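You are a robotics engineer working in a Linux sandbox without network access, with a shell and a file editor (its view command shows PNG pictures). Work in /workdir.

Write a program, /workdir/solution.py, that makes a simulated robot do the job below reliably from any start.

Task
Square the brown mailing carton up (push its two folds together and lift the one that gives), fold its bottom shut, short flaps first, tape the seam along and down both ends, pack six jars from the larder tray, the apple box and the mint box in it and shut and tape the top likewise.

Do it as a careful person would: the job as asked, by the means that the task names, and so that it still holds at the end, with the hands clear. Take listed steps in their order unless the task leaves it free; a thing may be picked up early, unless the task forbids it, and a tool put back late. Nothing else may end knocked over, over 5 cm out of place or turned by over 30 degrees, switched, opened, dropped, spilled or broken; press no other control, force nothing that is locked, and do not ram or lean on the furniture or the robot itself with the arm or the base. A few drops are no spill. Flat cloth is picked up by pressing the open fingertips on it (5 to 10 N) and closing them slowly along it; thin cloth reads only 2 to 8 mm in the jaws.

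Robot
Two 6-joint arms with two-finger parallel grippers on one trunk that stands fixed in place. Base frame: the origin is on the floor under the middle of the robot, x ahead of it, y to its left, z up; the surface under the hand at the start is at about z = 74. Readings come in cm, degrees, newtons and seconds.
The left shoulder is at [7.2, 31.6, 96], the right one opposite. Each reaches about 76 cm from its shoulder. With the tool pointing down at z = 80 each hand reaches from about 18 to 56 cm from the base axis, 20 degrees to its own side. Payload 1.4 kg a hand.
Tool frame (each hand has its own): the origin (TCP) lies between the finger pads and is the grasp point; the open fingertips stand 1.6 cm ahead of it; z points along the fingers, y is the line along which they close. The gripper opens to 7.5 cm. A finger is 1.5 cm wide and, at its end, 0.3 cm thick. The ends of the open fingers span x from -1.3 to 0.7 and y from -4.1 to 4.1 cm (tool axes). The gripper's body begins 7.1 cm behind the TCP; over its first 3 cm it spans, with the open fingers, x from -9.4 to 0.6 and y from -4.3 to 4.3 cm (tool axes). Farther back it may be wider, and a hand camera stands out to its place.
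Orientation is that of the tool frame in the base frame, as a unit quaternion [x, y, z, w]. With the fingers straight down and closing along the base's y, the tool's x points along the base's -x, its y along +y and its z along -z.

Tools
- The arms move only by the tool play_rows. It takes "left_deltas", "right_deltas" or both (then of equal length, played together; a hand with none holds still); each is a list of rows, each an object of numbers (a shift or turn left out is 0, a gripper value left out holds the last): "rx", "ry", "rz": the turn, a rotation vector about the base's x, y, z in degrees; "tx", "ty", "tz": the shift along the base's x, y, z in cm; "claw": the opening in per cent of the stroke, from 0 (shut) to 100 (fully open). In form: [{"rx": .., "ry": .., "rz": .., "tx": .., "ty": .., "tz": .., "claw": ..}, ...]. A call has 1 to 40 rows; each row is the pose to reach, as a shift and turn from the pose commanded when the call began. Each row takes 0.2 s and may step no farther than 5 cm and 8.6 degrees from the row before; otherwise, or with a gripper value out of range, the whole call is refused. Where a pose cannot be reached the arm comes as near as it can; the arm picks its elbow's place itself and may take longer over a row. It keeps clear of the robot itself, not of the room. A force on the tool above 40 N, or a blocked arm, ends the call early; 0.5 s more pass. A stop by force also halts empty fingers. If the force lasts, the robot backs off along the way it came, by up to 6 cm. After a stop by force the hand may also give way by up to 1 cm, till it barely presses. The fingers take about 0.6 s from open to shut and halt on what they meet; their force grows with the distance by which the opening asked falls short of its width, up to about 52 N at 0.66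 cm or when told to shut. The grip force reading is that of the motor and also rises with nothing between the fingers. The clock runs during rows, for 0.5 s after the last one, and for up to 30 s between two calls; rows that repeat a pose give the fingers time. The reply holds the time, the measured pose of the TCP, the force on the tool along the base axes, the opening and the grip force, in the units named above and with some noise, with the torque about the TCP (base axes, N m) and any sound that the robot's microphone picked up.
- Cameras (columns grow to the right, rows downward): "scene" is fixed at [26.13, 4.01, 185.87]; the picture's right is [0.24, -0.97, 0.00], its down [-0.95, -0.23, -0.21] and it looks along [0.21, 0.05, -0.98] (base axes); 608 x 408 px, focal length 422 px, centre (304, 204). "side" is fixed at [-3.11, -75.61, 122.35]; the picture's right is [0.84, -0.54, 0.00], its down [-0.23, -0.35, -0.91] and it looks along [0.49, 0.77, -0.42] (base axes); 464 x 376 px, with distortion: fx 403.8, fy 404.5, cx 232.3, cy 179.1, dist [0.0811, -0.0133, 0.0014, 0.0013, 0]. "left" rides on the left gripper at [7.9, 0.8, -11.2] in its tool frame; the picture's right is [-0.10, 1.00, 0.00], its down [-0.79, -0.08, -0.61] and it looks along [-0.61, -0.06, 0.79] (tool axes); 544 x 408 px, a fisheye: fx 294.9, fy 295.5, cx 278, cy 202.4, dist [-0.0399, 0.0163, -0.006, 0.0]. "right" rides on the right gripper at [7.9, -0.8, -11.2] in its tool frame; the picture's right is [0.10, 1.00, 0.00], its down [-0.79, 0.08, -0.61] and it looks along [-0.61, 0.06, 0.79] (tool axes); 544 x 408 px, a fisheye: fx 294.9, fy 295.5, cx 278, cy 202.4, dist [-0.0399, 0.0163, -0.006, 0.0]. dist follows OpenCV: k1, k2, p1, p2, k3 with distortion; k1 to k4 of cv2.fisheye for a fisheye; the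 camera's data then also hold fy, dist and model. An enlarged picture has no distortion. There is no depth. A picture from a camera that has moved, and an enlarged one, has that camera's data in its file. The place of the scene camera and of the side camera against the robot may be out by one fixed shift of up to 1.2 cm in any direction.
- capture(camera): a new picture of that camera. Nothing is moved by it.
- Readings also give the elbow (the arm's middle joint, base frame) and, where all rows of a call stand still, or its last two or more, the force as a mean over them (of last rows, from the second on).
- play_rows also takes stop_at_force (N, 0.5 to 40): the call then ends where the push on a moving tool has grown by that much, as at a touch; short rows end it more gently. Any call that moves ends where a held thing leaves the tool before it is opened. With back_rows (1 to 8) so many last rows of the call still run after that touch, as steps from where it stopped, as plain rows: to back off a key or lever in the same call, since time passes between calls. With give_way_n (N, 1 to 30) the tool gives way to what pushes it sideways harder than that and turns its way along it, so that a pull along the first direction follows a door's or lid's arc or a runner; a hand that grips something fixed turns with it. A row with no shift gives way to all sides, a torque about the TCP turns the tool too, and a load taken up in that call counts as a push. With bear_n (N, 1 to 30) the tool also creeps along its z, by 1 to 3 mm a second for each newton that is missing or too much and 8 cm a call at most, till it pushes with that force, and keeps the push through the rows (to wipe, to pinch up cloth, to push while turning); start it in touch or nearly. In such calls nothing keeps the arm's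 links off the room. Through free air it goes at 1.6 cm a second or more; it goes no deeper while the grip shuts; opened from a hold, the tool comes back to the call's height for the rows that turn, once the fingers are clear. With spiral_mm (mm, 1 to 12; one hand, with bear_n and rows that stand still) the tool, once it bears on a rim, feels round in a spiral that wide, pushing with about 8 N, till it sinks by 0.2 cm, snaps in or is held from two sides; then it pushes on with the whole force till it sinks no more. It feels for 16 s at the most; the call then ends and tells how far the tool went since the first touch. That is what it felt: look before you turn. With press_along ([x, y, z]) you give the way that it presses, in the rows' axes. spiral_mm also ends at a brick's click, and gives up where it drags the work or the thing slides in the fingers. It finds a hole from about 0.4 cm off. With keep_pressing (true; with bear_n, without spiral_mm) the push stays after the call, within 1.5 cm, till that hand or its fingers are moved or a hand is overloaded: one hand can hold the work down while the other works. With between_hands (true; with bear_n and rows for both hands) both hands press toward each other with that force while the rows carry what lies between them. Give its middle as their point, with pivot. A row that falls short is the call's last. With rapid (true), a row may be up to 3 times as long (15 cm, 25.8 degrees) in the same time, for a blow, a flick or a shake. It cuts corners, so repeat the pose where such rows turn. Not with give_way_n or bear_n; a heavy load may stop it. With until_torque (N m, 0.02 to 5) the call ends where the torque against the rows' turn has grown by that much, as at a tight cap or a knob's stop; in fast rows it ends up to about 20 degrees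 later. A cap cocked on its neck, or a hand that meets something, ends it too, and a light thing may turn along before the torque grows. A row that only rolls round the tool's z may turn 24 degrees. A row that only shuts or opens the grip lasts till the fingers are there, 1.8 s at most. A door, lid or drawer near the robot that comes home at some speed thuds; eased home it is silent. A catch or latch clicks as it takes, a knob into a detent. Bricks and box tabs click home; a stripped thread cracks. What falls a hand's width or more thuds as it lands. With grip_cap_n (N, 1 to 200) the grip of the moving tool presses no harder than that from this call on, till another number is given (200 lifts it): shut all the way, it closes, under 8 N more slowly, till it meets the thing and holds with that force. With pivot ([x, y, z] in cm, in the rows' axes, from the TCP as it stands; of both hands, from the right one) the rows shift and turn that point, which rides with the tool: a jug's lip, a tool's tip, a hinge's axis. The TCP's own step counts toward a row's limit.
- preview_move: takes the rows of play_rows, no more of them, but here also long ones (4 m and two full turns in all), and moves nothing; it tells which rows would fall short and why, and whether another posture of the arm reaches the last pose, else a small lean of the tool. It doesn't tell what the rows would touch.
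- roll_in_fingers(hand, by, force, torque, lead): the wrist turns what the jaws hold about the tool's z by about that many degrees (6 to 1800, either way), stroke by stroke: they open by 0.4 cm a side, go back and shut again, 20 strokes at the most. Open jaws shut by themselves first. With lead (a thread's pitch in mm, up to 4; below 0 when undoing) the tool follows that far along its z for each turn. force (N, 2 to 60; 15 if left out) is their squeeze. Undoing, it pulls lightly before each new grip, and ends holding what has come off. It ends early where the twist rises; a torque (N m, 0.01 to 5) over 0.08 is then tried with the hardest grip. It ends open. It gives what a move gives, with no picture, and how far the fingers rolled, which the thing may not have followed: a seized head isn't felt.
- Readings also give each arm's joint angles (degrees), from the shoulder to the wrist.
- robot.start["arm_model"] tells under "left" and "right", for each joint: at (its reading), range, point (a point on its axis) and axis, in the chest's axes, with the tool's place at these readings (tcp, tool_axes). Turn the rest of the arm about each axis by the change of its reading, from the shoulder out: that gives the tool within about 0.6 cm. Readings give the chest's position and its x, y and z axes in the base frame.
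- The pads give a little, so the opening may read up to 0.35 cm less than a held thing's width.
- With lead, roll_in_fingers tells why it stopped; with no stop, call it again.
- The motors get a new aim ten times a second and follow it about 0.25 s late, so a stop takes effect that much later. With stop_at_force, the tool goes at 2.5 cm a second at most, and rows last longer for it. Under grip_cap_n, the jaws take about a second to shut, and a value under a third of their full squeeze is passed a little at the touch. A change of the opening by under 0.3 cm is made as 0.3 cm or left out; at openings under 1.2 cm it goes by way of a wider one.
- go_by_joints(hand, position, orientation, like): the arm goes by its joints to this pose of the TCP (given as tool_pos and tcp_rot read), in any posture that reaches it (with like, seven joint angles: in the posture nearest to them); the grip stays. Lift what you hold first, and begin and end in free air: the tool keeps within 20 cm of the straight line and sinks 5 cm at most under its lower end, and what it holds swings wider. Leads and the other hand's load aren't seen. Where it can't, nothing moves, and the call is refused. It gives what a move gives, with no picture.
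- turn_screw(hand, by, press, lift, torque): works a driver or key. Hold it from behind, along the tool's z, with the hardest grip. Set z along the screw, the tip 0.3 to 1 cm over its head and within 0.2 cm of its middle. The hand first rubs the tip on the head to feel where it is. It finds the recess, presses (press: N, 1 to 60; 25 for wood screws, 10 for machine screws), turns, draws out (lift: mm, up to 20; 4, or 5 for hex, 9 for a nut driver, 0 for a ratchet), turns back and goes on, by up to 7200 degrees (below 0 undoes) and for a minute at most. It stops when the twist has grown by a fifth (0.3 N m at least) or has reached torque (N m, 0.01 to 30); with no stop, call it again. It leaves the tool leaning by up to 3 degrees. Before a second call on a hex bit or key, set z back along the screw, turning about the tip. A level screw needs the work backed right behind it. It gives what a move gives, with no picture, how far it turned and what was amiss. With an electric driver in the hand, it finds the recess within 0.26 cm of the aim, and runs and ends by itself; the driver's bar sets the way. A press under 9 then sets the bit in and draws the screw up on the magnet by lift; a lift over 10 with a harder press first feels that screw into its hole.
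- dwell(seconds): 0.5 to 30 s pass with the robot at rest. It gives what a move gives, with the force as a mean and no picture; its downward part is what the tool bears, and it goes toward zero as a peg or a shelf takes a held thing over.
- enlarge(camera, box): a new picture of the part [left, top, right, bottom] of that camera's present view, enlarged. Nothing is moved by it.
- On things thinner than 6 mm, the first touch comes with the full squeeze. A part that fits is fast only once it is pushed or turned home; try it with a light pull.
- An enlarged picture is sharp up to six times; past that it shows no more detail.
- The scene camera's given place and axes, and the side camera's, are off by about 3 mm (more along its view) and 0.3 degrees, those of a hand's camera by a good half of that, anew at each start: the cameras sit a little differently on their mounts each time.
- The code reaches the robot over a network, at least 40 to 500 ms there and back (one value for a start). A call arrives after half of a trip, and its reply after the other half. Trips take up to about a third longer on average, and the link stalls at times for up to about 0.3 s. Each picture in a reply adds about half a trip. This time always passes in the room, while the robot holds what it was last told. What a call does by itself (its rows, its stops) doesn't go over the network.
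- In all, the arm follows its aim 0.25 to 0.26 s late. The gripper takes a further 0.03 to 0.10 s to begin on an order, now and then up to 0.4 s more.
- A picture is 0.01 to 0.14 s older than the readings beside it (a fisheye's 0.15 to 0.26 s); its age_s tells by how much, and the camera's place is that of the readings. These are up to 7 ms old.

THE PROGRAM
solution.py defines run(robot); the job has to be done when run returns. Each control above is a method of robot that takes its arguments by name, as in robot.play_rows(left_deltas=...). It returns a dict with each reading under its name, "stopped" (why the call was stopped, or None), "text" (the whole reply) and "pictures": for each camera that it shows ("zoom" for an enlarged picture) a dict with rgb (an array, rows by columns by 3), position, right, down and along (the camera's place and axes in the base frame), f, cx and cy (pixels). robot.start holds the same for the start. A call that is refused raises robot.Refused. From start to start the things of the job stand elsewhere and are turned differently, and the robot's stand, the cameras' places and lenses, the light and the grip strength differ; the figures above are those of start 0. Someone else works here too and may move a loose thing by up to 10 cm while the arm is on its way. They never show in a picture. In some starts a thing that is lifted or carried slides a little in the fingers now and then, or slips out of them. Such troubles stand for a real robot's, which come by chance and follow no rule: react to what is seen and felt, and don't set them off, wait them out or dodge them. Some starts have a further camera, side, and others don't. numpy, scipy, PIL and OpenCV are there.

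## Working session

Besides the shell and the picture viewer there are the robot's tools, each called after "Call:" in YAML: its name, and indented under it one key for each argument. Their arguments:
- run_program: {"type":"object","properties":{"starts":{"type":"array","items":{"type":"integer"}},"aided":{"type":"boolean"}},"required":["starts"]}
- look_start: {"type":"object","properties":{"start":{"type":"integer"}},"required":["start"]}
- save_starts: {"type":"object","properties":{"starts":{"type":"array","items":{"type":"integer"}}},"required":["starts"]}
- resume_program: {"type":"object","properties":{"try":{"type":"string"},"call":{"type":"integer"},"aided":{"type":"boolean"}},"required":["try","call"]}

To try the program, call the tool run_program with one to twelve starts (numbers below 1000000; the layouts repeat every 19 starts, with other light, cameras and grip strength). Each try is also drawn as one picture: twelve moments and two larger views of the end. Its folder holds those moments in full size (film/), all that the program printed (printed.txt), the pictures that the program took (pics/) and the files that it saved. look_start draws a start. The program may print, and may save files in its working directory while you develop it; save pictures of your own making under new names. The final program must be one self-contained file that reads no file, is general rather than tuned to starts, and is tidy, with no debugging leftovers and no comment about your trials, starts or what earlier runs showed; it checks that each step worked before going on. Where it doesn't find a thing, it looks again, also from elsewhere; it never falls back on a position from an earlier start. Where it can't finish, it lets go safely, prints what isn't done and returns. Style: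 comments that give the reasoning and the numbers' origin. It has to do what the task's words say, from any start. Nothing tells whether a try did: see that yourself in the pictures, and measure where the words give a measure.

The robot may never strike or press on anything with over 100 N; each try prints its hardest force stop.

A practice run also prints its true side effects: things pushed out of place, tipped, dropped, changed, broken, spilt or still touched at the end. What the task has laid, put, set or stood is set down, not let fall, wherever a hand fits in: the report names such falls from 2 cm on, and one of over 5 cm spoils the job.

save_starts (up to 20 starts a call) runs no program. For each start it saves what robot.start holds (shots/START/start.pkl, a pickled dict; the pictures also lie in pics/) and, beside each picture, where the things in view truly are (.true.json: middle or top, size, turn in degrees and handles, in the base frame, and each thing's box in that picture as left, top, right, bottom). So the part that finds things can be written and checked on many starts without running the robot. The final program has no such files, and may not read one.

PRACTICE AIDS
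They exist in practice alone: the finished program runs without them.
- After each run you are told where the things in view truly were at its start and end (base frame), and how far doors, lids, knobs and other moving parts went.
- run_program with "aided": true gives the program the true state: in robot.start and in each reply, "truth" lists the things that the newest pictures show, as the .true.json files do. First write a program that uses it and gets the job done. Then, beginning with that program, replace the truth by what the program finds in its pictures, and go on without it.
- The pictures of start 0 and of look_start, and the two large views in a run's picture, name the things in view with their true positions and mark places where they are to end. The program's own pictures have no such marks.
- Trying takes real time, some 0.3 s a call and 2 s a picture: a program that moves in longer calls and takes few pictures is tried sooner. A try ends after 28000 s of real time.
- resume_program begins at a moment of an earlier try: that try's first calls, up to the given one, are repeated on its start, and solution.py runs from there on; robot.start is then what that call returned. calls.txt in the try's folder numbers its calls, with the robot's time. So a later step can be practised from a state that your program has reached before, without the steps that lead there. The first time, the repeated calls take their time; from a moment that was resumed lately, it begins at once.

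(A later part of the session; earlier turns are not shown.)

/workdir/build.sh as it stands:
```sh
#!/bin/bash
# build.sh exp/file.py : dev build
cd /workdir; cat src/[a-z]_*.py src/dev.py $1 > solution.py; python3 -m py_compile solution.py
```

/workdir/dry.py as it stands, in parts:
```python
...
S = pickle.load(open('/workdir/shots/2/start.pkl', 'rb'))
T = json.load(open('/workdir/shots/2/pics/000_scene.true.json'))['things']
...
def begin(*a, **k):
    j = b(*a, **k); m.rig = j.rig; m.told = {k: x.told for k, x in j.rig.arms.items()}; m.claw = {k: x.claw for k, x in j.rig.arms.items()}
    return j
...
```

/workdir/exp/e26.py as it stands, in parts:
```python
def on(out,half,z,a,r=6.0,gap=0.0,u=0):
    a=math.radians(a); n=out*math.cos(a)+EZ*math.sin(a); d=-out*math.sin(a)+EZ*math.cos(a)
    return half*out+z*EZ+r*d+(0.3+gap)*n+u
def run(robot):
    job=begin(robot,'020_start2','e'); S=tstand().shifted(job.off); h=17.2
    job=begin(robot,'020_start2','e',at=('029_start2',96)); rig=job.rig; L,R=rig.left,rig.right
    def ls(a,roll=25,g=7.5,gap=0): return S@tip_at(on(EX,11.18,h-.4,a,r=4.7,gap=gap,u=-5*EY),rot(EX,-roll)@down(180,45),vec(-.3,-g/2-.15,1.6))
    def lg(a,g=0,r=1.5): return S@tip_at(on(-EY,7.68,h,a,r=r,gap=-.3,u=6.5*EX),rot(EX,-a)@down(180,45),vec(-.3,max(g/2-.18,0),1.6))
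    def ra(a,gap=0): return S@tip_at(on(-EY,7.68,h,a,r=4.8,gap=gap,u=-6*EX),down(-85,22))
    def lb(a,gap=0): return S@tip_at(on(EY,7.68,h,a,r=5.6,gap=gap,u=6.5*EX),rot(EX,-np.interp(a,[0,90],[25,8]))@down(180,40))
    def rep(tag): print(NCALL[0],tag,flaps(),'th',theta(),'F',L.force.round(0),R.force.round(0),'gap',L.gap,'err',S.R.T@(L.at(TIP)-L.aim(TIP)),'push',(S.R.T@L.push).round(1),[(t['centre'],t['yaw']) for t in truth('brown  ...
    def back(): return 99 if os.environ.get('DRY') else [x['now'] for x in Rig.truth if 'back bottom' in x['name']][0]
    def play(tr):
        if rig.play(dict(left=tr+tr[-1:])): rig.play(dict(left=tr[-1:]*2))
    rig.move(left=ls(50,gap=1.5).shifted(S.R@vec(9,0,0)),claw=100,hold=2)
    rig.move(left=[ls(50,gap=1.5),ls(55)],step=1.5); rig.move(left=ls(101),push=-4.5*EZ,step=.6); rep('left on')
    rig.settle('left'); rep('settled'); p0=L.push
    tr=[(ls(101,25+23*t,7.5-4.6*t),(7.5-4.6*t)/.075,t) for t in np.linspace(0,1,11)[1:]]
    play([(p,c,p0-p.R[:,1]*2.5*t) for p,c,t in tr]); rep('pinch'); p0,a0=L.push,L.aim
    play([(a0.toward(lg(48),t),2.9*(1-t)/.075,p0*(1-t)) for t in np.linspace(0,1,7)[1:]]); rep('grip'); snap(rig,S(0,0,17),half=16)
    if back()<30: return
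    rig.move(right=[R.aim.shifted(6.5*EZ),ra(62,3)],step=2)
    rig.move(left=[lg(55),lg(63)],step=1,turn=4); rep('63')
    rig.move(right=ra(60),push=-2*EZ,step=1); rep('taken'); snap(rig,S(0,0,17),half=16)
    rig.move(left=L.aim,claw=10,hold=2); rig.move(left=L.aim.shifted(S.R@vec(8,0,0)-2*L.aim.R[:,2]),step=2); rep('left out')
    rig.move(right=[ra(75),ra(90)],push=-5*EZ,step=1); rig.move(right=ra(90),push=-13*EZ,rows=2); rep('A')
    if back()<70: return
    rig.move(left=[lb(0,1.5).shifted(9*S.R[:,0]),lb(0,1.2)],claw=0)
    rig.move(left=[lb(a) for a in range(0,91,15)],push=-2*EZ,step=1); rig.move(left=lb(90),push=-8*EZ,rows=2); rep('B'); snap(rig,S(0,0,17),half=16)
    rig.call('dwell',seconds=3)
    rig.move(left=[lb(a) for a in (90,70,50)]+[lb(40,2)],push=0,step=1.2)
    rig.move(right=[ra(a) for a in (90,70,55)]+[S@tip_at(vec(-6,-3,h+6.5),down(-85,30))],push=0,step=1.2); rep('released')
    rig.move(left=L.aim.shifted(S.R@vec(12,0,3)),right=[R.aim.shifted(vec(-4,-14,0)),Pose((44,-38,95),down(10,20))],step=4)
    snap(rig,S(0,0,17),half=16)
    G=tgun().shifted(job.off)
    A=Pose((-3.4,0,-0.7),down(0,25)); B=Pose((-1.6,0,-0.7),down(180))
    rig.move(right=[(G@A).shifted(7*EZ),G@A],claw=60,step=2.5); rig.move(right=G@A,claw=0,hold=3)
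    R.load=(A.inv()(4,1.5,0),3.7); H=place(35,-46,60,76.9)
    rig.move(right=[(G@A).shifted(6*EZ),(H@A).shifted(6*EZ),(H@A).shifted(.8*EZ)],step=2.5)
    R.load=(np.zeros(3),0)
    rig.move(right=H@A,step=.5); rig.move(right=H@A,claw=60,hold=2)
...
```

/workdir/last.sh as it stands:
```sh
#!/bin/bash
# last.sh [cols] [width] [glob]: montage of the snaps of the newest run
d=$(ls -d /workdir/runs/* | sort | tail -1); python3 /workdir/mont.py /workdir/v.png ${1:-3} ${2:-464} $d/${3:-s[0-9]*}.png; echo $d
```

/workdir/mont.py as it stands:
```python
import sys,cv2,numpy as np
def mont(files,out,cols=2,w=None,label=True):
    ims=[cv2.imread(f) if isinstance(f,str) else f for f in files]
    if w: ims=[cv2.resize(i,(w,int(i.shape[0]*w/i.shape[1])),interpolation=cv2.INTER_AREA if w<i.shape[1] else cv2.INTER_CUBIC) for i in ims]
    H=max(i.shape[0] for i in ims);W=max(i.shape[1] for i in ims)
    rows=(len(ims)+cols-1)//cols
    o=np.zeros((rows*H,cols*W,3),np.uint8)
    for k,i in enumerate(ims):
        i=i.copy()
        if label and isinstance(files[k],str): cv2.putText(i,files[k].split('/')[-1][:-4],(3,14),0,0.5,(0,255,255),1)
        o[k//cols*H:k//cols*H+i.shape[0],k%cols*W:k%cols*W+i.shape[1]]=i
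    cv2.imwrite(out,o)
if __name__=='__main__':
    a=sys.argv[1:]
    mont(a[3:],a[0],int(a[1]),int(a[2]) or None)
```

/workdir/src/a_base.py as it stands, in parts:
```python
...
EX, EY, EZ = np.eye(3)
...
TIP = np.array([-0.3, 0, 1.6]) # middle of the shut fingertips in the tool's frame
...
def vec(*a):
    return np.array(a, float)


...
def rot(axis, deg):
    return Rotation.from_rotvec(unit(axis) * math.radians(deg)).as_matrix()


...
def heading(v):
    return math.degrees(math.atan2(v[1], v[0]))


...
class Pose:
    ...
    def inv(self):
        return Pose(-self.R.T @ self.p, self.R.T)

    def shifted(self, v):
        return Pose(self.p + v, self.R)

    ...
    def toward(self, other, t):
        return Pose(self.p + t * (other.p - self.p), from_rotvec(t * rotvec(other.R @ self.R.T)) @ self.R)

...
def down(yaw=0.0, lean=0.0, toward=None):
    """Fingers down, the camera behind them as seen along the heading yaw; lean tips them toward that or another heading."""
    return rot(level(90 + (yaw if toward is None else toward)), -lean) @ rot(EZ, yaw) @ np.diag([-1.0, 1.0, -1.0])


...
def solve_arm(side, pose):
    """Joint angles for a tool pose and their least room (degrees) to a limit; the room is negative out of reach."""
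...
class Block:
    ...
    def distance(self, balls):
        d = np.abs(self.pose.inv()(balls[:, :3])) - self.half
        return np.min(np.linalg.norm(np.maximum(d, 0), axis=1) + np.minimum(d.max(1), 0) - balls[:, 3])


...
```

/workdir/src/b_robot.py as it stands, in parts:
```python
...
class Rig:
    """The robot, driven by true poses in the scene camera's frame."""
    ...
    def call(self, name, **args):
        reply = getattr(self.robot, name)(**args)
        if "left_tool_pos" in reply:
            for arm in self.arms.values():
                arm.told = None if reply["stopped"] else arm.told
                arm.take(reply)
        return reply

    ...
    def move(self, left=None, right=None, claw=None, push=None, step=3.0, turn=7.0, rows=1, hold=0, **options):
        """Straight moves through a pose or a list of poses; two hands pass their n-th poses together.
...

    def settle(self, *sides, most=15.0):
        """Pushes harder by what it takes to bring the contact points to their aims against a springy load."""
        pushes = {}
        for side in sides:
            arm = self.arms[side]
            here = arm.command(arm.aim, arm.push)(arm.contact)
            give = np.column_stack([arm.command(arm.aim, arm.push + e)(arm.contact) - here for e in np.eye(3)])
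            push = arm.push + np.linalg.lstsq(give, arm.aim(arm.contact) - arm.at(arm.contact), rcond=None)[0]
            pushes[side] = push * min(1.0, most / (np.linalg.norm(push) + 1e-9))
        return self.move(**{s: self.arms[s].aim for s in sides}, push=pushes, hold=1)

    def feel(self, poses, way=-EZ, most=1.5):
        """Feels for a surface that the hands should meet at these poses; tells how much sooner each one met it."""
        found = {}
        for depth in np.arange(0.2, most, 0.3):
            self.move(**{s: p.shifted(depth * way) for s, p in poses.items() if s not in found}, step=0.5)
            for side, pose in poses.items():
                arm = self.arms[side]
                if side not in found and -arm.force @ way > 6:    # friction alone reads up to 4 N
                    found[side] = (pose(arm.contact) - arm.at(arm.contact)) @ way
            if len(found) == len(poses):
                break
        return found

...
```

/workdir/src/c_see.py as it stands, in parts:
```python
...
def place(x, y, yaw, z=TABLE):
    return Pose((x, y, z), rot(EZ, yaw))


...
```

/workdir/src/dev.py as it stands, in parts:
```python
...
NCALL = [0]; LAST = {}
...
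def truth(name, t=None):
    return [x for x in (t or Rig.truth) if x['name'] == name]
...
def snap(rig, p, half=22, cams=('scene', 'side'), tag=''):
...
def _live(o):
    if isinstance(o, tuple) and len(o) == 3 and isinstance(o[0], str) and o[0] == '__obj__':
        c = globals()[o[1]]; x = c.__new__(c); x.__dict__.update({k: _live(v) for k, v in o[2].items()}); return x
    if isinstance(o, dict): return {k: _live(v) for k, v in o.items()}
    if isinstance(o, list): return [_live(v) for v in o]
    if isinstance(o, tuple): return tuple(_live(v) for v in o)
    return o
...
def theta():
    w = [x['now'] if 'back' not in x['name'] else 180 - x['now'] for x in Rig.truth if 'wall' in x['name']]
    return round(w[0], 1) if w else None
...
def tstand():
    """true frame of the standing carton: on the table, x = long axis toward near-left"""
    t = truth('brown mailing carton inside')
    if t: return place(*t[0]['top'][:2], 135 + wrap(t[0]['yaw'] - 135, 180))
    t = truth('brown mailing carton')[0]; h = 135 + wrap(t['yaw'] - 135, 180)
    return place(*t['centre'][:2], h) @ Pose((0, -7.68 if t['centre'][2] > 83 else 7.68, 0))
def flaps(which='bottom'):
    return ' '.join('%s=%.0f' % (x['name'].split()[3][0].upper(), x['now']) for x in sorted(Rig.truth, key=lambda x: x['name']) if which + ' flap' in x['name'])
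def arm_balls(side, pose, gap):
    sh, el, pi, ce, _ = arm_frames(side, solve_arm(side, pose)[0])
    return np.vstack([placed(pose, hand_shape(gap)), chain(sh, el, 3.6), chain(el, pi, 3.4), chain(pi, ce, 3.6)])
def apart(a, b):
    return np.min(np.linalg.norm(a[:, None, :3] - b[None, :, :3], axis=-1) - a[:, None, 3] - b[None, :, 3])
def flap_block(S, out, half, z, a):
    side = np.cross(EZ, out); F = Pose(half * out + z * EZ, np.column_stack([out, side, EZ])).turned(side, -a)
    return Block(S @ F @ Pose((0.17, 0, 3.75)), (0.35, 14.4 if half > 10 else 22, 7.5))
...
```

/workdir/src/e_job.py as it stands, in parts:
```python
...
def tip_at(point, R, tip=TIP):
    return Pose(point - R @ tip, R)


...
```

Call:
resume_program:
  try: "029_start2"
  call: 96
  aided: true

```text
start 2: the program ran to its end; ended at 214 s after 17 calls; force stops 0; side effects: pc carton left bottom is still touched; pc carton back bottom is still touched; picture: runs/031_start2/film.png
truly, at the start (base frame, cm): brown mailing carton middle [42.4, 0.3, 74.2], turned -110.0 degrees; jar middle [57.4, 30.7, 77.7], turned -90.0 degrees; brown mailing carton inside top [38.4, 1.7, 81.8], turned -110.0 degrees; jar middle [57.4, 22.3, 77.7], turned -81.0 degrees; jar middle [49.5, 30.7, 77.7], turned -81.0 degrees; jar middle [49.5, 22.3, 77.7], turned -99.0 degrees; jar middle [41.6, 30.7, 77.7], turned -99.0 degrees; jar middle [41.6, 22.3, 77.7], turned -90.0 degrees; apple box middle [43.8, -51.8, 77.6], turned -102.0 degrees; mint box middle [56.1, -49.3, 77.6], turned -58.0 degrees; brown mailing carton back bottom flap middle [29.1, -10.8, 75.1], turned to 0.0 degrees (shut 90.0, open 0.0); brown mailing carton back wall middle [37.1, -13.8, 75.1], turned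 to 178.0 degrees (shut 90.0, open 0.0); brown mailing carton right bottom flap middle [28.2, -14.2, 74.4], turned to -0.0 degrees (shut 90.0, open 0.0); brown mailing carton right wall middle [35.9, -17.1, 74.4], turned to 2.0 degrees (shut 90.0, open 0.0); brown mailing carton back top flap middle [45.2, -16.8, 75.1], turned to 0.0 degrees (shut 90.0, open 0.0); brown mailing carton right top flap middle [43.6, -19.9, 74.4], turned to -0.0 degrees (shut 90.0, open 0.0)
truly, at the end (base frame, cm): brown mailing carton middle [33.4, -3.1, 86.4], turned -35.0 degrees; jar middle [57.4, 30.7, 77.7], turned -90.0 degrees; brown mailing carton inside top [37.7, 2.9, 91.1], turned -35.0 degrees; jar middle [57.4, 22.3, 77.7], turned -81.0 degrees; jar middle [49.5, 30.7, 77.7], turned -81.0 degrees; jar middle [49.5, 22.3, 77.7], turned -99.0 degrees; jar middle [41.6, 30.7, 77.7], turned -99.0 degrees; jar middle [41.6, 22.3, 77.7], turned -90.0 degrees; apple box middle [43.8, -51.8, 77.6], turned -102.0 degrees; mint box middle [56.1, -49.3, 77.6], turned -58.0 degrees; brown mailing carton right wall middle [47.2, -3.4, 87.0], turned to 88.5 degrees (shut 90.0, open 0.0); brown mailing carton left bottom flap middle [31.8, 7.0, 91.4], turned to 88.7 degrees (shut 90.0, open 0.0); brown mailing carton right bottom flap middle [43.9, -1.4, 91.5], turned to 88.2 degrees (shut 90.0, open 0.0); brown mailing carton back bottom flap middle [40.5, 6.3, 94.4], turned to 52.6 degrees (shut 90.0, open 0.0); brown mailing carton left wall middle [28.9, 9.5, 86.9], turned to 88.5 degrees (shut 90.0, open 0.0); brown mailing carton back wall middle [42.6, 9.2, 87.5], turned to 91.5 degrees (shut 90.0, open 0.0)
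truly, parts that move: brown mailing carton back bottom flap turns from 90 (shut) to 0 (open) degrees: 0 at the start, -0.6 to 59.4 on the way, 52.6 at the end; brown mailing carton back wall turns from 90 (shut) to 0 (open) degrees: 178 at the start, 90.4 to 178 on the way, 91.5 at the end; brown mailing carton right bottom flap turns from 90 (shut) to 0 (open) degrees: -0 at the start, -0 to 103.9 on the way, 88.2 at the end; brown mailing carton right wall turns from 90 (shut) to 0 (open) degrees: 2 at the start, 2 to 89.9 on the way, 88.5 at the end; brown mailing carton back top flap turns from 90 (shut) to 0 (open) degrees: 0 at the start, 0 to 0 on the way, 0 at the end; brown mailing carton right top flap turns from 90 (shut) to 0 (open) degrees: -0 at the start, -0 to -0 on the way, -0 at the end; brown mailing carton front bottom flap turns from 90 (shut) to 0 (open) degrees: 0.6 at the start, 0.6 to 0.6 on the way, 0.6 at the end; brown mailing carton front top flap turns from 90 (shut) to 0 (open) degrees: 1.3 at the start, 1.3 to 1.3 on the way, 1.3 at the end
99 left on B=-1 F=1 L=113 R=100 th 89.6 F [-0.  1.  5.] [-1. -1.  4.] gap 7.48 err [ 0.53  0.16 -0.44] push [ 0.   0.  -4.5] [([37.7, -8.2, 86.4], -48.0)]
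100 settled B=-1 F=1 L=111 R=100 th 89.6 F [0. 1. 3.] [ 0. -2.  4.] gap 7.48 err [ 0.3   0.09 -0.41] push [-1.5 -0.7 -4.9] [([37.7, -8.2, 86.4], -48.0)]
101 pinch B=35 L=101 R=102 th 88.5 F [3. 2. 8.] [-1. -2.  3.] gap 2.82 err [-0.15  0.07  0.21] push [-1.5  1.  -6.7] [([37.1, -8.7, 86.4], -47.0)]
102 grip B=43 L=87 R=104 th 88.4 F [-1. -0. -2.] [-1. -0.  3.] gap 0.34 err [-0.02  0.12 -0.21] push [0. 0. 0.] [([37.2, -8.6, 86.4], -47.0)]
[104] T : C [37.2, -8.6, 86.4] yaw -47 tilt 88; backB=43; backW=92; leftB=87; leftW=88; rightB=104; rightW=88
106 63 B=56 F=1 L=89 R=88 th 88.5 F [0. 2. 5.] [-4. -4. -4.] gap 0.37 err [ 0.53 -0.7   0.77] push [0. 0. 0.] [([39.9, -7.9, 86.6], -39.0)]
107 taken B=59 F=1 L=89 R=88 th 88.5 F [-0.  2.  1.] [2. 1. 2.] gap 0.34 err [ 0.47 -0.55  0.41] push [0. 0. 0.] [([40.4, -8.3, 86.5], -36.0)]
[109] T : C [40.4, -8.3, 86.5] yaw -36 tilt 88; backB=59; backW=92; frontB=1; leftB=89; leftW=88; rightB=88
111 left out B=53 L=89 R=88 th 88.5 F [ 2. -0. -1.] [1. 1. 2.] gap 0.71 err [-0.2   0.11  0.23] push [0. 0. 0.] [([33.4, -3.1, 86.4], -35.0)]
113 A B=53 L=89 R=88 th 88.5 F [ 1.  0. -1.] [-4. -2. -1.] gap 0.71 err [-0.19  0.12  0.24] push [0. 0. 0.] [([33.4, -3.1, 86.4], -35.0)]
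```

```bash
cd /workdir && ./last.sh 2 620
```

```text
/workdir/runs/031_start2
```

View /workdir/v.png

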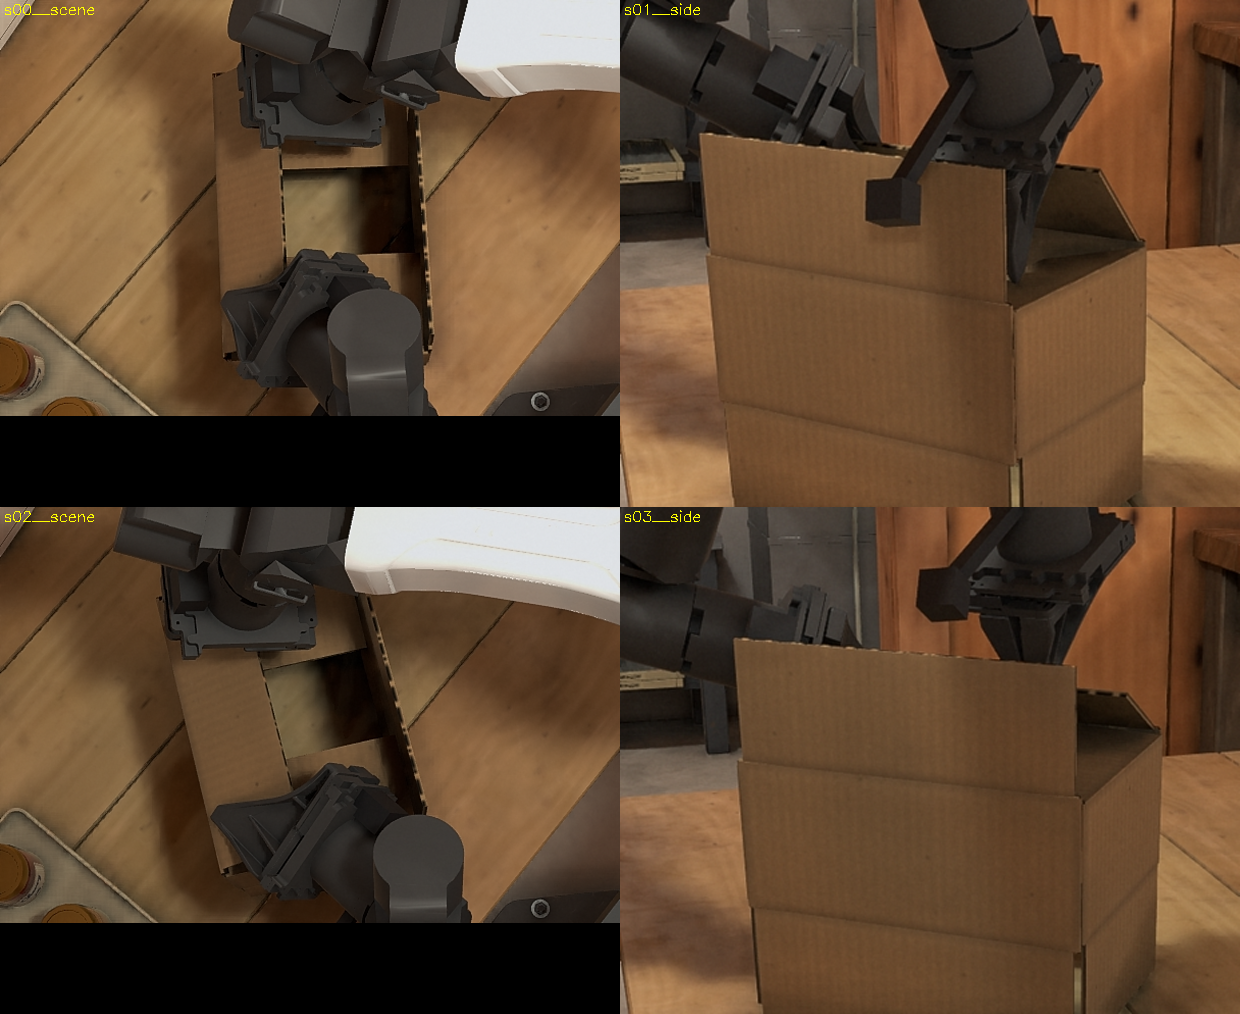

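```bash
cd /workdir && python3 - <<'E'
s=open('src/b_robot.py').read()
s=s[:s.index("    def settle")]+s[s.index("    def feel"):]
open('src/b_robot.py','w').write(s)
s=open('exp/e26.py').read()
head=s[:s.index("def run(robot):")]
tail=s[s.index("    rig.move(left=L.aim.shifted(S.R@vec(12,0,3))"):]
body='''def run(robot):
    job=begin(robot,'020_start2','e'); S=tstand().shifted(job.off); h=17.2
    job=begin(robot,'020_start2','e',at=('031_start2',102)); rig=job.rig; L,R=rig.left,rig.right
    def la(a,roll,g,r=5.6,gap=-.1): return S@tip_at(on(-EY,7.68,h,a,r=r,gap=gap,u=7*EX),rot(EX,-roll)@down(180,np.interp(a,[50,90],[45,36])),vec(.3,g/2,1.6))
    def rb(a,gap=-.1,x=-3,r=5.6): return S@tip_at(on(EY,7.68,h,a,r=r,gap=gap,u=x*EX),down(-88,np.interp(a,[0,90],[52,35])),vec(0 if a<30 else .3,0,1.6))
    def rep(tag): print(NCALL[0],tag,flaps(),'th',theta(),'F',L.force.round(0),R.force.round(0),'gap',L.gap,'err',S.R.T@(L.at(TIP)-L.aim(TIP)),[(t['centre'],t['yaw']) for t in truth('brown mailing carton')])
    def back(): return 99 if os.environ.get('DRY') else [x['now'] for x in Rig.truth if 'back bottom' in x['name']][0]
    def play(tr):
        if rig.play(dict(left=tr+tr[-1:])): rig.play(dict(left=tr[-1:]*2))
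    rig.move(right=[S@tip_at(vec(-6,3,h+5),down(-88,25)),S@tip_at(vec(-6,5,h+9),down(-88,42)),S@tip_at(vec(-5,11,h+9),down(-88,50)),rb(0,2.5,5,-1.5),rb(0,0.2,5,-1.5)],step=2.5); rep('brace')
    n=S.R@vec(0,math.cos(.84),-math.sin(.84))
    play([(la(48,48,2.4*t,r=1.5),2.4*t/.075,3*n*t) for t in (.33,.66,1)]); rep('open')
    rig.move(left=[la(49,44,2.4,r=4),la(50,25,2.4,r=5.8),la(52,0,2.4,r=5.8)],step=1,turn=6); rep('slid')
    rig.move(left=[la(65,-8,2.4),la(80,-15,2.4),la(90,-15,2.4)],push=-6*EZ,step=1); rep('A')
    rig.move(left=la(90,-10,0,r=5.2),claw=0,push=-13*EZ,rows=4); rep('A shut'); snap(rig,S(0,0,17),half=16)
    if back()<70: return
    rig.move(right=[rb(0,2.5,5,-1.5),rb(0,2.5),rb(0,1)])
    rig.move(right=[rb(a) for a in range(0,91,15)],push=-3*EZ,step=1); rig.move(right=rb(90),push=-8*EZ,rows=2); rep('B'); snap(rig,S(0,0,17),half=16)
    rig.call('dwell',seconds=3)
    rig.move(right=[rb(a) for a in (90,70,50)]+[rb(40,2)],push=0,step=1.2)
    rig.move(left=[la(a,-10,0) for a in (90,70,50)]+[la(40,-10,0,gap=2)],push=0,step=1.2); rep('released')
'''
open('exp/e27.py','w').write(head+body+tail)
E
./build.sh exp/e27.py && python3 dry.py
```

```text
  [105] LIMIT arms apart 0.0 at row 2/12
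dry time 61
```

```bash
cd /workdir && cat > k.py <<'E'
exec(open('/workdir/off.py').read())
exec(open('/workdir/exp/e27.py').read().split('def run')[0])
for S,h in ((place(44,-3,132),17.2),(place(46,7,132),17.2),(place(44,3,132),10.4)):
  def la(a,roll,g,r=5.6,gap=-.1): return S@tip_at(on(-EY,7.68,h,a,r=r,gap=gap,u=7*EX),rot(EX,-roll)@down(180,np.interp(a,[50,90],[45,36])),vec(.3,g/2,1.6))
  for x,r,lean,yaw in ((5,-1.5,52,-88),(4,-2,52,-65),(4,-2,55,-75),(3,-2,55,-70)):
    R=S@tip_at(on(EY,7.68,h,0,r=r,gap=.2,u=x*EX),down(yaw,lean),vec(0,0,1.6)); rb=arm_balls('right',R,0)
    print(h,x,r,lean,yaw,[round(apart(arm_balls('left',p,2.4),rb),1) for p in (la(48,48,2.4,r=1.5),la(49,44,2.4,r=4),la(50,25,2.4,r=5.8))],'room %.0f'%solve_arm('right',R)[1],'B %.1f'%flap_block(S,EY,7.68,h,0).distance(rb),'low %.1f'%np.min(rb[:,2]-rb[:,3]))
E
python3 k.py
```

```text
17.2 5 -1.5 52 -88 [np.float64(1.9), np.float64(0.0), np.float64(2.9)] room 33 B 0.0 low 88.8
17.2 4 -2 52 -65 [np.float64(3.0), np.float64(1.3), np.float64(3.7)] room 38 B -0.2 low 88.3
17.2 4 -2 55 -75 [np.float64(3.1), np.float64(1.5), np.float64(4.0)] room 32 B 0.3 low 87.4
17.2 3 -2 55 -70 [np.float64(4.0), np.float64(2.5), np.float64(4.4)] room 34 B 0.2 low 87.4
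17.2 5 -1.5 52 -88 [np.float64(1.9), np.float64(0.0), np.float64(2.9)] room 53 B 0.0 low 88.8
17.2 4 -2 52 -65 [np.float64(3.0), np.float64(1.3), np.float64(3.7)] room 55 B -0.2 low 88.3
17.2 4 -2 55 -75 [np.float64(3.1), np.float64(1.5), np.float64(4.0)] room 49 B 0.3 low 87.4
17.2 3 -2 55 -70 [np.float64(4.0), np.float64(2.5), np.float64(4.4)] room 50 B 0.2 low 87.4
10.4 5 -1.5 52 -88 [np.float64(1.9), np.float64(0.0), np.float64(2.9)] room 36 B 0.0 low 82.0
10.4 4 -2 52 -65 [np.float64(3.0), np.float64(1.3), np.float64(3.7)] room 39 B -0.2 low 81.5
10.4 4 -2 55 -75 [np.float64(3.1), np.float64(1.5), np.float64(4.0)] room 33 B 0.3 low 80.6
10.4 3 -2 55 -70 [np.float64(4.0), np.float64(2.5), np.float64(4.4)] room 35 B 0.2 low 80.6
```

```bash
cd /workdir && sed -i 's/down(-88,np.interp(a,\[0,90\],\[52,35\]))/down(-78,np.interp(a,[0,90],[54,35]))/; s/,5,-1.5)/,4,-2)/g' exp/e27.py && ./build.sh exp/e27.py && python3 dry.py
```

```text
dry time 61
```

Call:
resume_program:
  try: "031_start2"
  call: 102
  aided: true

```text
start 2: the program ran to its end; ended at 214 s after 7 calls; force stops 0; side effects: pc carton is still touched; pc carton left bottom is still touched; pc carton back bottom is still touched; pc carton front bottom is still touched; picture: runs/032_start2/film.png
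truly, at the start (base frame, cm): brown mailing carton middle [42.4, 0.3, 74.2], turned -110.0 degrees; jar middle [57.4, 30.7, 77.7], turned -90.0 degrees; brown mailing carton inside top [38.4, 1.7, 81.8], turned -110.0 degrees; jar middle [57.4, 22.3, 77.7], turned -81.0 degrees; jar middle [49.5, 30.7, 77.7], turned -81.0 degrees; jar middle [49.5, 22.3, 77.7], turned -99.0 degrees; jar middle [41.6, 30.7, 77.7], turned -99.0 degrees; jar middle [41.6, 22.3, 77.7], turned -90.0 degrees; apple box middle [43.8, -51.8, 77.6], turned -102.0 degrees; mint box middle [56.1, -49.3, 77.6], turned -58.0 degrees; brown mailing carton back bottom flap middle [29.1, -10.8, 75.1], turned to 0.0 degrees (shut 90.0, open 0.0); brown mailing carton back wall middle [37.1, -13.8, 75.1], turned to 178.0 degrees (shut 90.0, open 0.0); brown mailing carton right bottom flap middle [28.2, -14.2, 74.4], turned to -0.0 degrees (shut 90.0, open 0.0); brown mailing carton right wall middle [35.9, -17.1, 74.4], turned to 2.0 degrees (shut 90.0, open 0.0); brown mailing carton back top flap middle [45.2, -16.8, 75.1], turned to 0.0 degrees (shut 90.0, open 0.0); brown mailing carton right top flap middle [43.6, -19.9, 74.4], turned to -0.0 degrees (shut 90.0, open 0.0)
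truly, at the end (base frame, cm): brown mailing carton middle [38.1, -10.1, 86.4], turned -41.0 degrees; jar middle [57.4, 30.7, 77.7], turned -90.0 degrees; brown mailing carton inside top [43.2, -4.3, 90.6], turned -41.0 degrees; jar middle [57.4, 22.3, 77.7], turned -81.0 degrees; jar middle [49.5, 30.7, 77.7], turned -81.0 degrees; jar middle [49.5, 22.3, 77.7], turned -99.0 degrees; jar middle [41.6, 30.7, 77.7], turned -99.0 degrees; jar middle [41.6, 22.3, 77.7], turned -90.0 degrees; apple box middle [43.8, -51.8, 77.6], turned -102.0 degrees; mint box middle [56.1, -49.3, 77.6], turned -58.0 degrees; brown mailing carton back bottom flap middle [48.0, 1.7, 95.0], turned to -0.4 degrees (shut 90.0, open 0.0); brown mailing carton left bottom flap middle [37.5, 0.8, 91.6], turned to 78.1 degrees (shut 90.0, open 0.0); brown mailing carton front bottom flap middle [38.2, -9.9, 95.0], turned to 3.1 degrees (shut 90.0, open 0.0); brown mailing carton back wall middle [48.0, 1.7, 86.4], turned to 88.9 degrees (shut 90.0, open 0.0); brown mailing carton left wall middle [34.6, 3.2, 86.4], turned to 91.1 degrees (shut 90.0, open 0.0); brown mailing carton front top flap middle [38.2, -10.0, 77.8], turned to 1.3 degrees (shut 90.0, open 0.0)
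truly, parts that move: brown mailing carton back bottom flap turns from 90 (shut) to 0 (open) degrees: 0 at the start, -0.6 to 43.3 on the way, -0.4 at the end; brown mailing carton back wall turns from 90 (shut) to 0 (open) degrees: 178 at the start, 88.9 to 178 on the way, 88.9 at the end; brown mailing carton right bottom flap turns from 90 (shut) to 0 (open) degrees: -0 at the start, -0 to 103.9 on the way, 103.9 at the end; brown mailing carton right wall turns from 90 (shut) to 0 (open) degrees: 2 at the start, 2 to 89.9 on the way, 88.4 at the end; brown mailing carton back top flap turns from 90 (shut) to 0 (open) degrees: 0 at the start, 0 to 0 on the way, 0 at the end; brown mailing carton right top flap turns from 90 (shut) to 0 (open) degrees: -0 at the start, -0 to -0 on the way, -0 at the end; brown mailing carton front bottom flap turns from 90 (shut) to 0 (open) degrees: 0.6 at the start, 0.6 to 3.1 on the way, 3.1 at the end; brown mailing carton front top flap turns from 90 (shut) to 0 (open) degrees: 1.3 at the start, -0.9 to 2.6 on the way, 1.3 at the end
103 brace B=43 F=1 L=87 th 88.5 F [ 1.  1. -0.] [-2. -3. -0.] gap 0.34 err [ 0.04 -0.04 -0.11] [([37.6, -8.3, 86.4], -47.0)]
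104 open B=32 F=1 L=89 th 88.4 F [2. 3. 5.] [-3. -4.  1.] gap 2.41 err [ 0.2  -0.57  0.57] [([37.7, -9.1, 86.4], -42.0)]
105 slid B=25 F=2 L=80 th 88.3 F [1. 6. 0.] [-3. -3.  2.] gap 2.41 err [ 1.04 -1.08 -0.74] [([38.0, -9.0, 86.4], -37.0)]
106 A B=12 F=2 L=76 th 88.3 F [ 3.  6. 10.] [-3. -3.  1.] gap 2.45 err [-0.43 -3.69  0.06] [([38.3, -9.7, 86.4], -39.0)]
107 A shut B=-0 F=3 L=78 th 91.1 F [ 3.  5. 20.] [-4. -4.  2.] gap 0.37 err [-0.06 -3.16  0.09] [([38.1, -10.1, 86.4], -41.0)]
[109] T : C [38.1, -10.1, 86.4] yaw -41 tilt 90; backB=-0; backW=89; frontB=3; frontT=1; leftB=78; leftW=91
```

```bash
cd /workdir && python3 - <<'E'
s=open('exp/e26.py').read()
s=s.replace("at=('029_start2',96)","at=('031_start2',102)")
a=s.index("    rig.move(left=ls(50,gap=1.5).shifted"); b=s.index("    rig.move(right=[ra(75),ra(90)]")
s=s[:a]+'''    rig.move(right=[S@tip_at(vec(-6,1.8,h+2),down(-86,29)),S@tip_at(vec(-6,1.8,h+6),down(-85,32))],step=2); rep('up')
    rig.move(left=[lg(57),lg(66)],step=1,turn=4); rep('66')
    rig.move(right=[S@tip_at(vec(-6,-3.3,h+5.5),down(-85,30)),ra(62,.6)],step=1.5); rig.move(right=ra(62),push=-4.5*EZ,rows=3); rep('taken'); snap(rig,S(0,0,17),half=16)
    o=lg(62,r=2.4).shifted(.4*lg(62).R[:,1])
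    play([(L.aim.toward(lg(62),t),32*t,np.zeros(3)) for t in (.3,.6,1)]+[(o,32,np.zeros(3))]); rep('open')
    rig.move(left=o.shifted(S.R@vec(8,0,0)),step=2); rep('left out')
'''+s[b:]
s=s.replace("def ra(a,gap=0): return S@tip_at(on(-EY,7.68,h,a,r=4.8,gap=gap,u=-6*EX),down(-85,22))","def ra(a,gap=-.1): return S@tip_at(on(-EY,7.68,h,a,r=5.2,gap=gap,u=-6*EX),down(-85,24),vec(.3,0,1.6))")
s=s.replace("def lb(a,gap=0): return S@tip_at(on(EY,7.68,h,a,r=5.6,gap=gap,u=6.5*EX),rot(EX,-np.interp(a,[0,90],[25,8]))@down(180,40))","def lb(a,gap=0): return S@tip_at(on(EY,7.68,h,a,r=5.6,gap=gap,u=7*EX),rot(EX,-np.interp(a,[0,90],[28,8]))@down(180,40),vec(.3,0,1.6))")
open('exp/e28.py','w').write(s)
E
./build.sh exp/e28.py && python3 dry.py
```

```text
dry time 62
```

Call:
resume_program:
  try: "031_start2"
  call: 102
  aided: true

```text
start 2: the program ran to its end; ended at 215 s after 10 calls; force stops 0; side effects: pc carton back is still touched; pc carton left bottom is still touched; pc carton back bottom is still touched; picture: runs/033_start2/film.png
truly, at the start (base frame, cm): brown mailing carton middle [42.4, 0.3, 74.2], turned -110.0 degrees; jar middle [57.4, 30.7, 77.7], turned -90.0 degrees; brown mailing carton inside top [38.4, 1.7, 81.8], turned -110.0 degrees; jar middle [57.4, 22.3, 77.7], turned -81.0 degrees; jar middle [49.5, 30.7, 77.7], turned -81.0 degrees; jar middle [49.5, 22.3, 77.7], turned -99.0 degrees; jar middle [41.6, 30.7, 77.7], turned -99.0 degrees; jar middle [41.6, 22.3, 77.7], turned -90.0 degrees; apple box middle [43.8, -51.8, 77.6], turned -102.0 degrees; mint box middle [56.1, -49.3, 77.6], turned -58.0 degrees; brown mailing carton back bottom flap middle [29.1, -10.8, 75.1], turned to 0.0 degrees (shut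 90.0, open 0.0); brown mailing carton back wall middle [37.1, -13.8, 75.1], turned to 178.0 degrees (shut 90.0, open 0.0); brown mailing carton right bottom flap middle [28.2, -14.2, 74.4], turned to -0.0 degrees (shut 90.0, open 0.0); brown mailing carton right wall middle [35.9, -17.1, 74.4], turned to 2.0 degrees (shut 90.0, open 0.0); brown mailing carton back top flap middle [45.2, -16.8, 75.1], turned to 0.0 degrees (shut 90.0, open 0.0); brown mailing carton right top flap middle [43.6, -19.9, 74.4], turned to -0.0 degrees (shut 90.0, open 0.0)
truly, at the end (base frame, cm): brown mailing carton middle [30.1, -3.0, 86.4], turned -52.0 degrees; jar middle [57.4, 30.7, 77.7], turned -90.0 degrees; brown mailing carton inside top [36.1, 1.6, 90.7], turned -52.0 degrees; jar middle [57.4, 22.3, 77.7], turned -81.0 degrees; jar middle [49.5, 30.7, 77.7], turned -81.0 degrees; jar middle [49.5, 22.3, 77.7], turned -99.0 degrees; jar middle [41.6, 30.7, 77.7], turned -99.0 degrees; jar middle [41.6, 22.3, 77.7], turned -90.0 degrees; apple box middle [43.8, -51.8, 77.6], turned -102.0 degrees; mint box middle [56.1, -49.3, 77.6], turned -58.0 degrees; brown mailing carton right wall middle [43.1, -7.1, 86.5], turned to 90.4 degrees (shut 90.0, open 0.0); brown mailing carton left bottom flap middle [31.6, 7.5, 91.0], turned to 89.8 degrees (shut 90.0, open 0.0); brown mailing carton right bottom flap middle [40.6, -4.2, 91.2], turned to 85.6 degrees (shut 90.0, open 0.0); brown mailing carton back bottom flap middle [40.1, 4.9, 94.3], turned to 42.2 degrees (shut 90.0, open 0.0); brown mailing carton left wall middle [29.3, 10.6, 86.5], turned to 90.4 degrees (shut 90.0, open 0.0); brown mailing carton back wall middle [42.2, 6.5, 86.7], turned to 89.6 degrees (shut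 90.0, open 0.0)
truly, parts that move: brown mailing carton back bottom flap turns from 90 (shut) to 0 (open) degrees: 0 at the start, 0 to 62.2 on the way, 42.2 at the end; brown mailing carton back wall turns from 90 (shut) to 0 (open) degrees: 178 at the start, 89.6 to 178 on the way, 89.6 at the end; brown mailing carton right bottom flap turns from 90 (shut) to 0 (open) degrees: -0 at the start, -0 to 103.9 on the way, 85.6 at the end; brown mailing carton right wall turns from 90 (shut) to 0 (open) degrees: 2 at the start, 2 to 90.4 on the way, 90.4 at the end; brown mailing carton back top flap turns from 90 (shut) to 0 (open) degrees: 0 at the start, 0 to 0 on the way, 0 at the end; brown mailing carton right top flap turns from 90 (shut) to 0 (open) degrees: -0 at the start, -0 to -0 on the way, -0 at the end; brown mailing carton left bottom flap turns from 90 (shut) to 0 (open) degrees: 87 at the start, 87 to 89.9 on the way, 89.8 at the end; brown mailing carton left wall turns from 90 (shut) to 0 (open) degrees: 88.4 at the start, 88.4 to 90.4 on the way, 90.4 at the end
103 up B=43 F=1 L=87 R=88 th 88.4 F [ 0. -1.  1.] [-0. -0. -2.] gap 0.34 err [-0.02  0.13 -0.2 ] push [0. 0. 0.] [([37.2, -8.6, 86.4], -47.0)]
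104 66 B=60 F=1 L=89 R=88 th 88.7 F [-0. -1.  2.] [-0.  0. -1.] gap 0.34 err [-0.16  0.14  0.22] push [0. 0. 0.] [([37.3, -8.6, 86.4], -48.0)]
106 taken B=62 L=90 R=88 th 88.7 F [-1. -1. -0.] [-2. -0.  2.] gap 0.31 err [-0.18  0.29  0.01] push [0. 0. 0.] [([37.0, -8.8, 86.4], -48.0)]
[108] T : C [37.0, -8.8, 86.4] yaw -48 tilt 88; backB=62; backW=91; leftB=90; leftW=89; rightB=88; rightW=89
109 open B=43 L=90 R=86 th 90.4 F [ 0. -0. -2.] [-1. -1.  1.] gap 2.41 err [-0.02  0.19 -0.18] push [0. 0. 0.] [([34.7, -8.9, 86.4], -55.0)]
110 left out B=42 L=90 R=86 th 90.4 F [ 1. -1. -2.] [-1.  0.  0.] gap 2.41 err [-0.    0.03 -0.09] push [0. 0. 0.] [([30.1, -3.1, 86.4], -52.0)]
112 A B=42 L=90 R=86 th 90.4 F [1. 0. 0.] [2. 1. 1.] gap 2.41 err [ 0.14  0.02 -0.15] push [0. 0. 0.] [([30.1, -3.0, 86.4], -52.0)]
```

```bash
cd /workdir && ./last.sh 2 700; cat > k.py <<'E'
exec(open('/workdir/off.py').read())
job=_live(pickle.load(open('/workdir/runs/020_start2/ck_e.pkl','rb'))[1])
with open('/workdir/runs/033_start2/states.pkl','rb') as f:
    while True:
        try: n,arms,t=pickle.load(f)
        except EOFError: break
        if n in (104,106,109,110):
            Rig.truth=t; S=tstand().shifted(job.off); a=_live(arms)['left']; r=_live(arms)['right']
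            print(n,flaps(),S.p,heading(S.R[:,0]),'right tip',(S.inv()@r.at)(TIP),'aim',(S.inv()@r.aim)(TIP),'left',(S.inv()@a.at)(TIP), r.lag)
E
python3 k.py
```

```text
/workdir/runs/033_start2
104 B=60 F=1 L=89 R=88 [43.54 -3.33 74.  ] 132.0 right tip [-6.12  1.19 23.12] aim [-6.11  1.23 23.2 ] left [ 6.23 -6.75 18.03] [-0.04 -0.22  0.16 -0.08 -0.12 -0.06]
106 B=62 L=90 R=88 [43.34 -3.53 74.  ] 132.0 right tip [-6.11 -5.15 20.06] aim [-6.05 -4.58 20.06] left [ 6.22 -6.87 17.82] [-0.01 -0.16  0.95  2.06  0.5   0.19]
109 B=43 L=90 R=86 [41.54 -4.23 74.  ] 125.00000000000001 right tip [-5.84 -7.14 19.83] aim [-5.9  -7.16 20.06] left [ 6.66 -7.46 18.5 ] [-0.   -0.09  0.7   1.05  0.48  0.15]
110 B=42 L=90 R=86 [36.74  1.87 74.  ] 128.0 right tip [-13.93  -6.38  19.72] aim [-14.03  -6.87  20.06] left [ 6.51 -7.43 18.59] [ 0.03 -0.14  0.76 -0.03  0.48  0.18]
```

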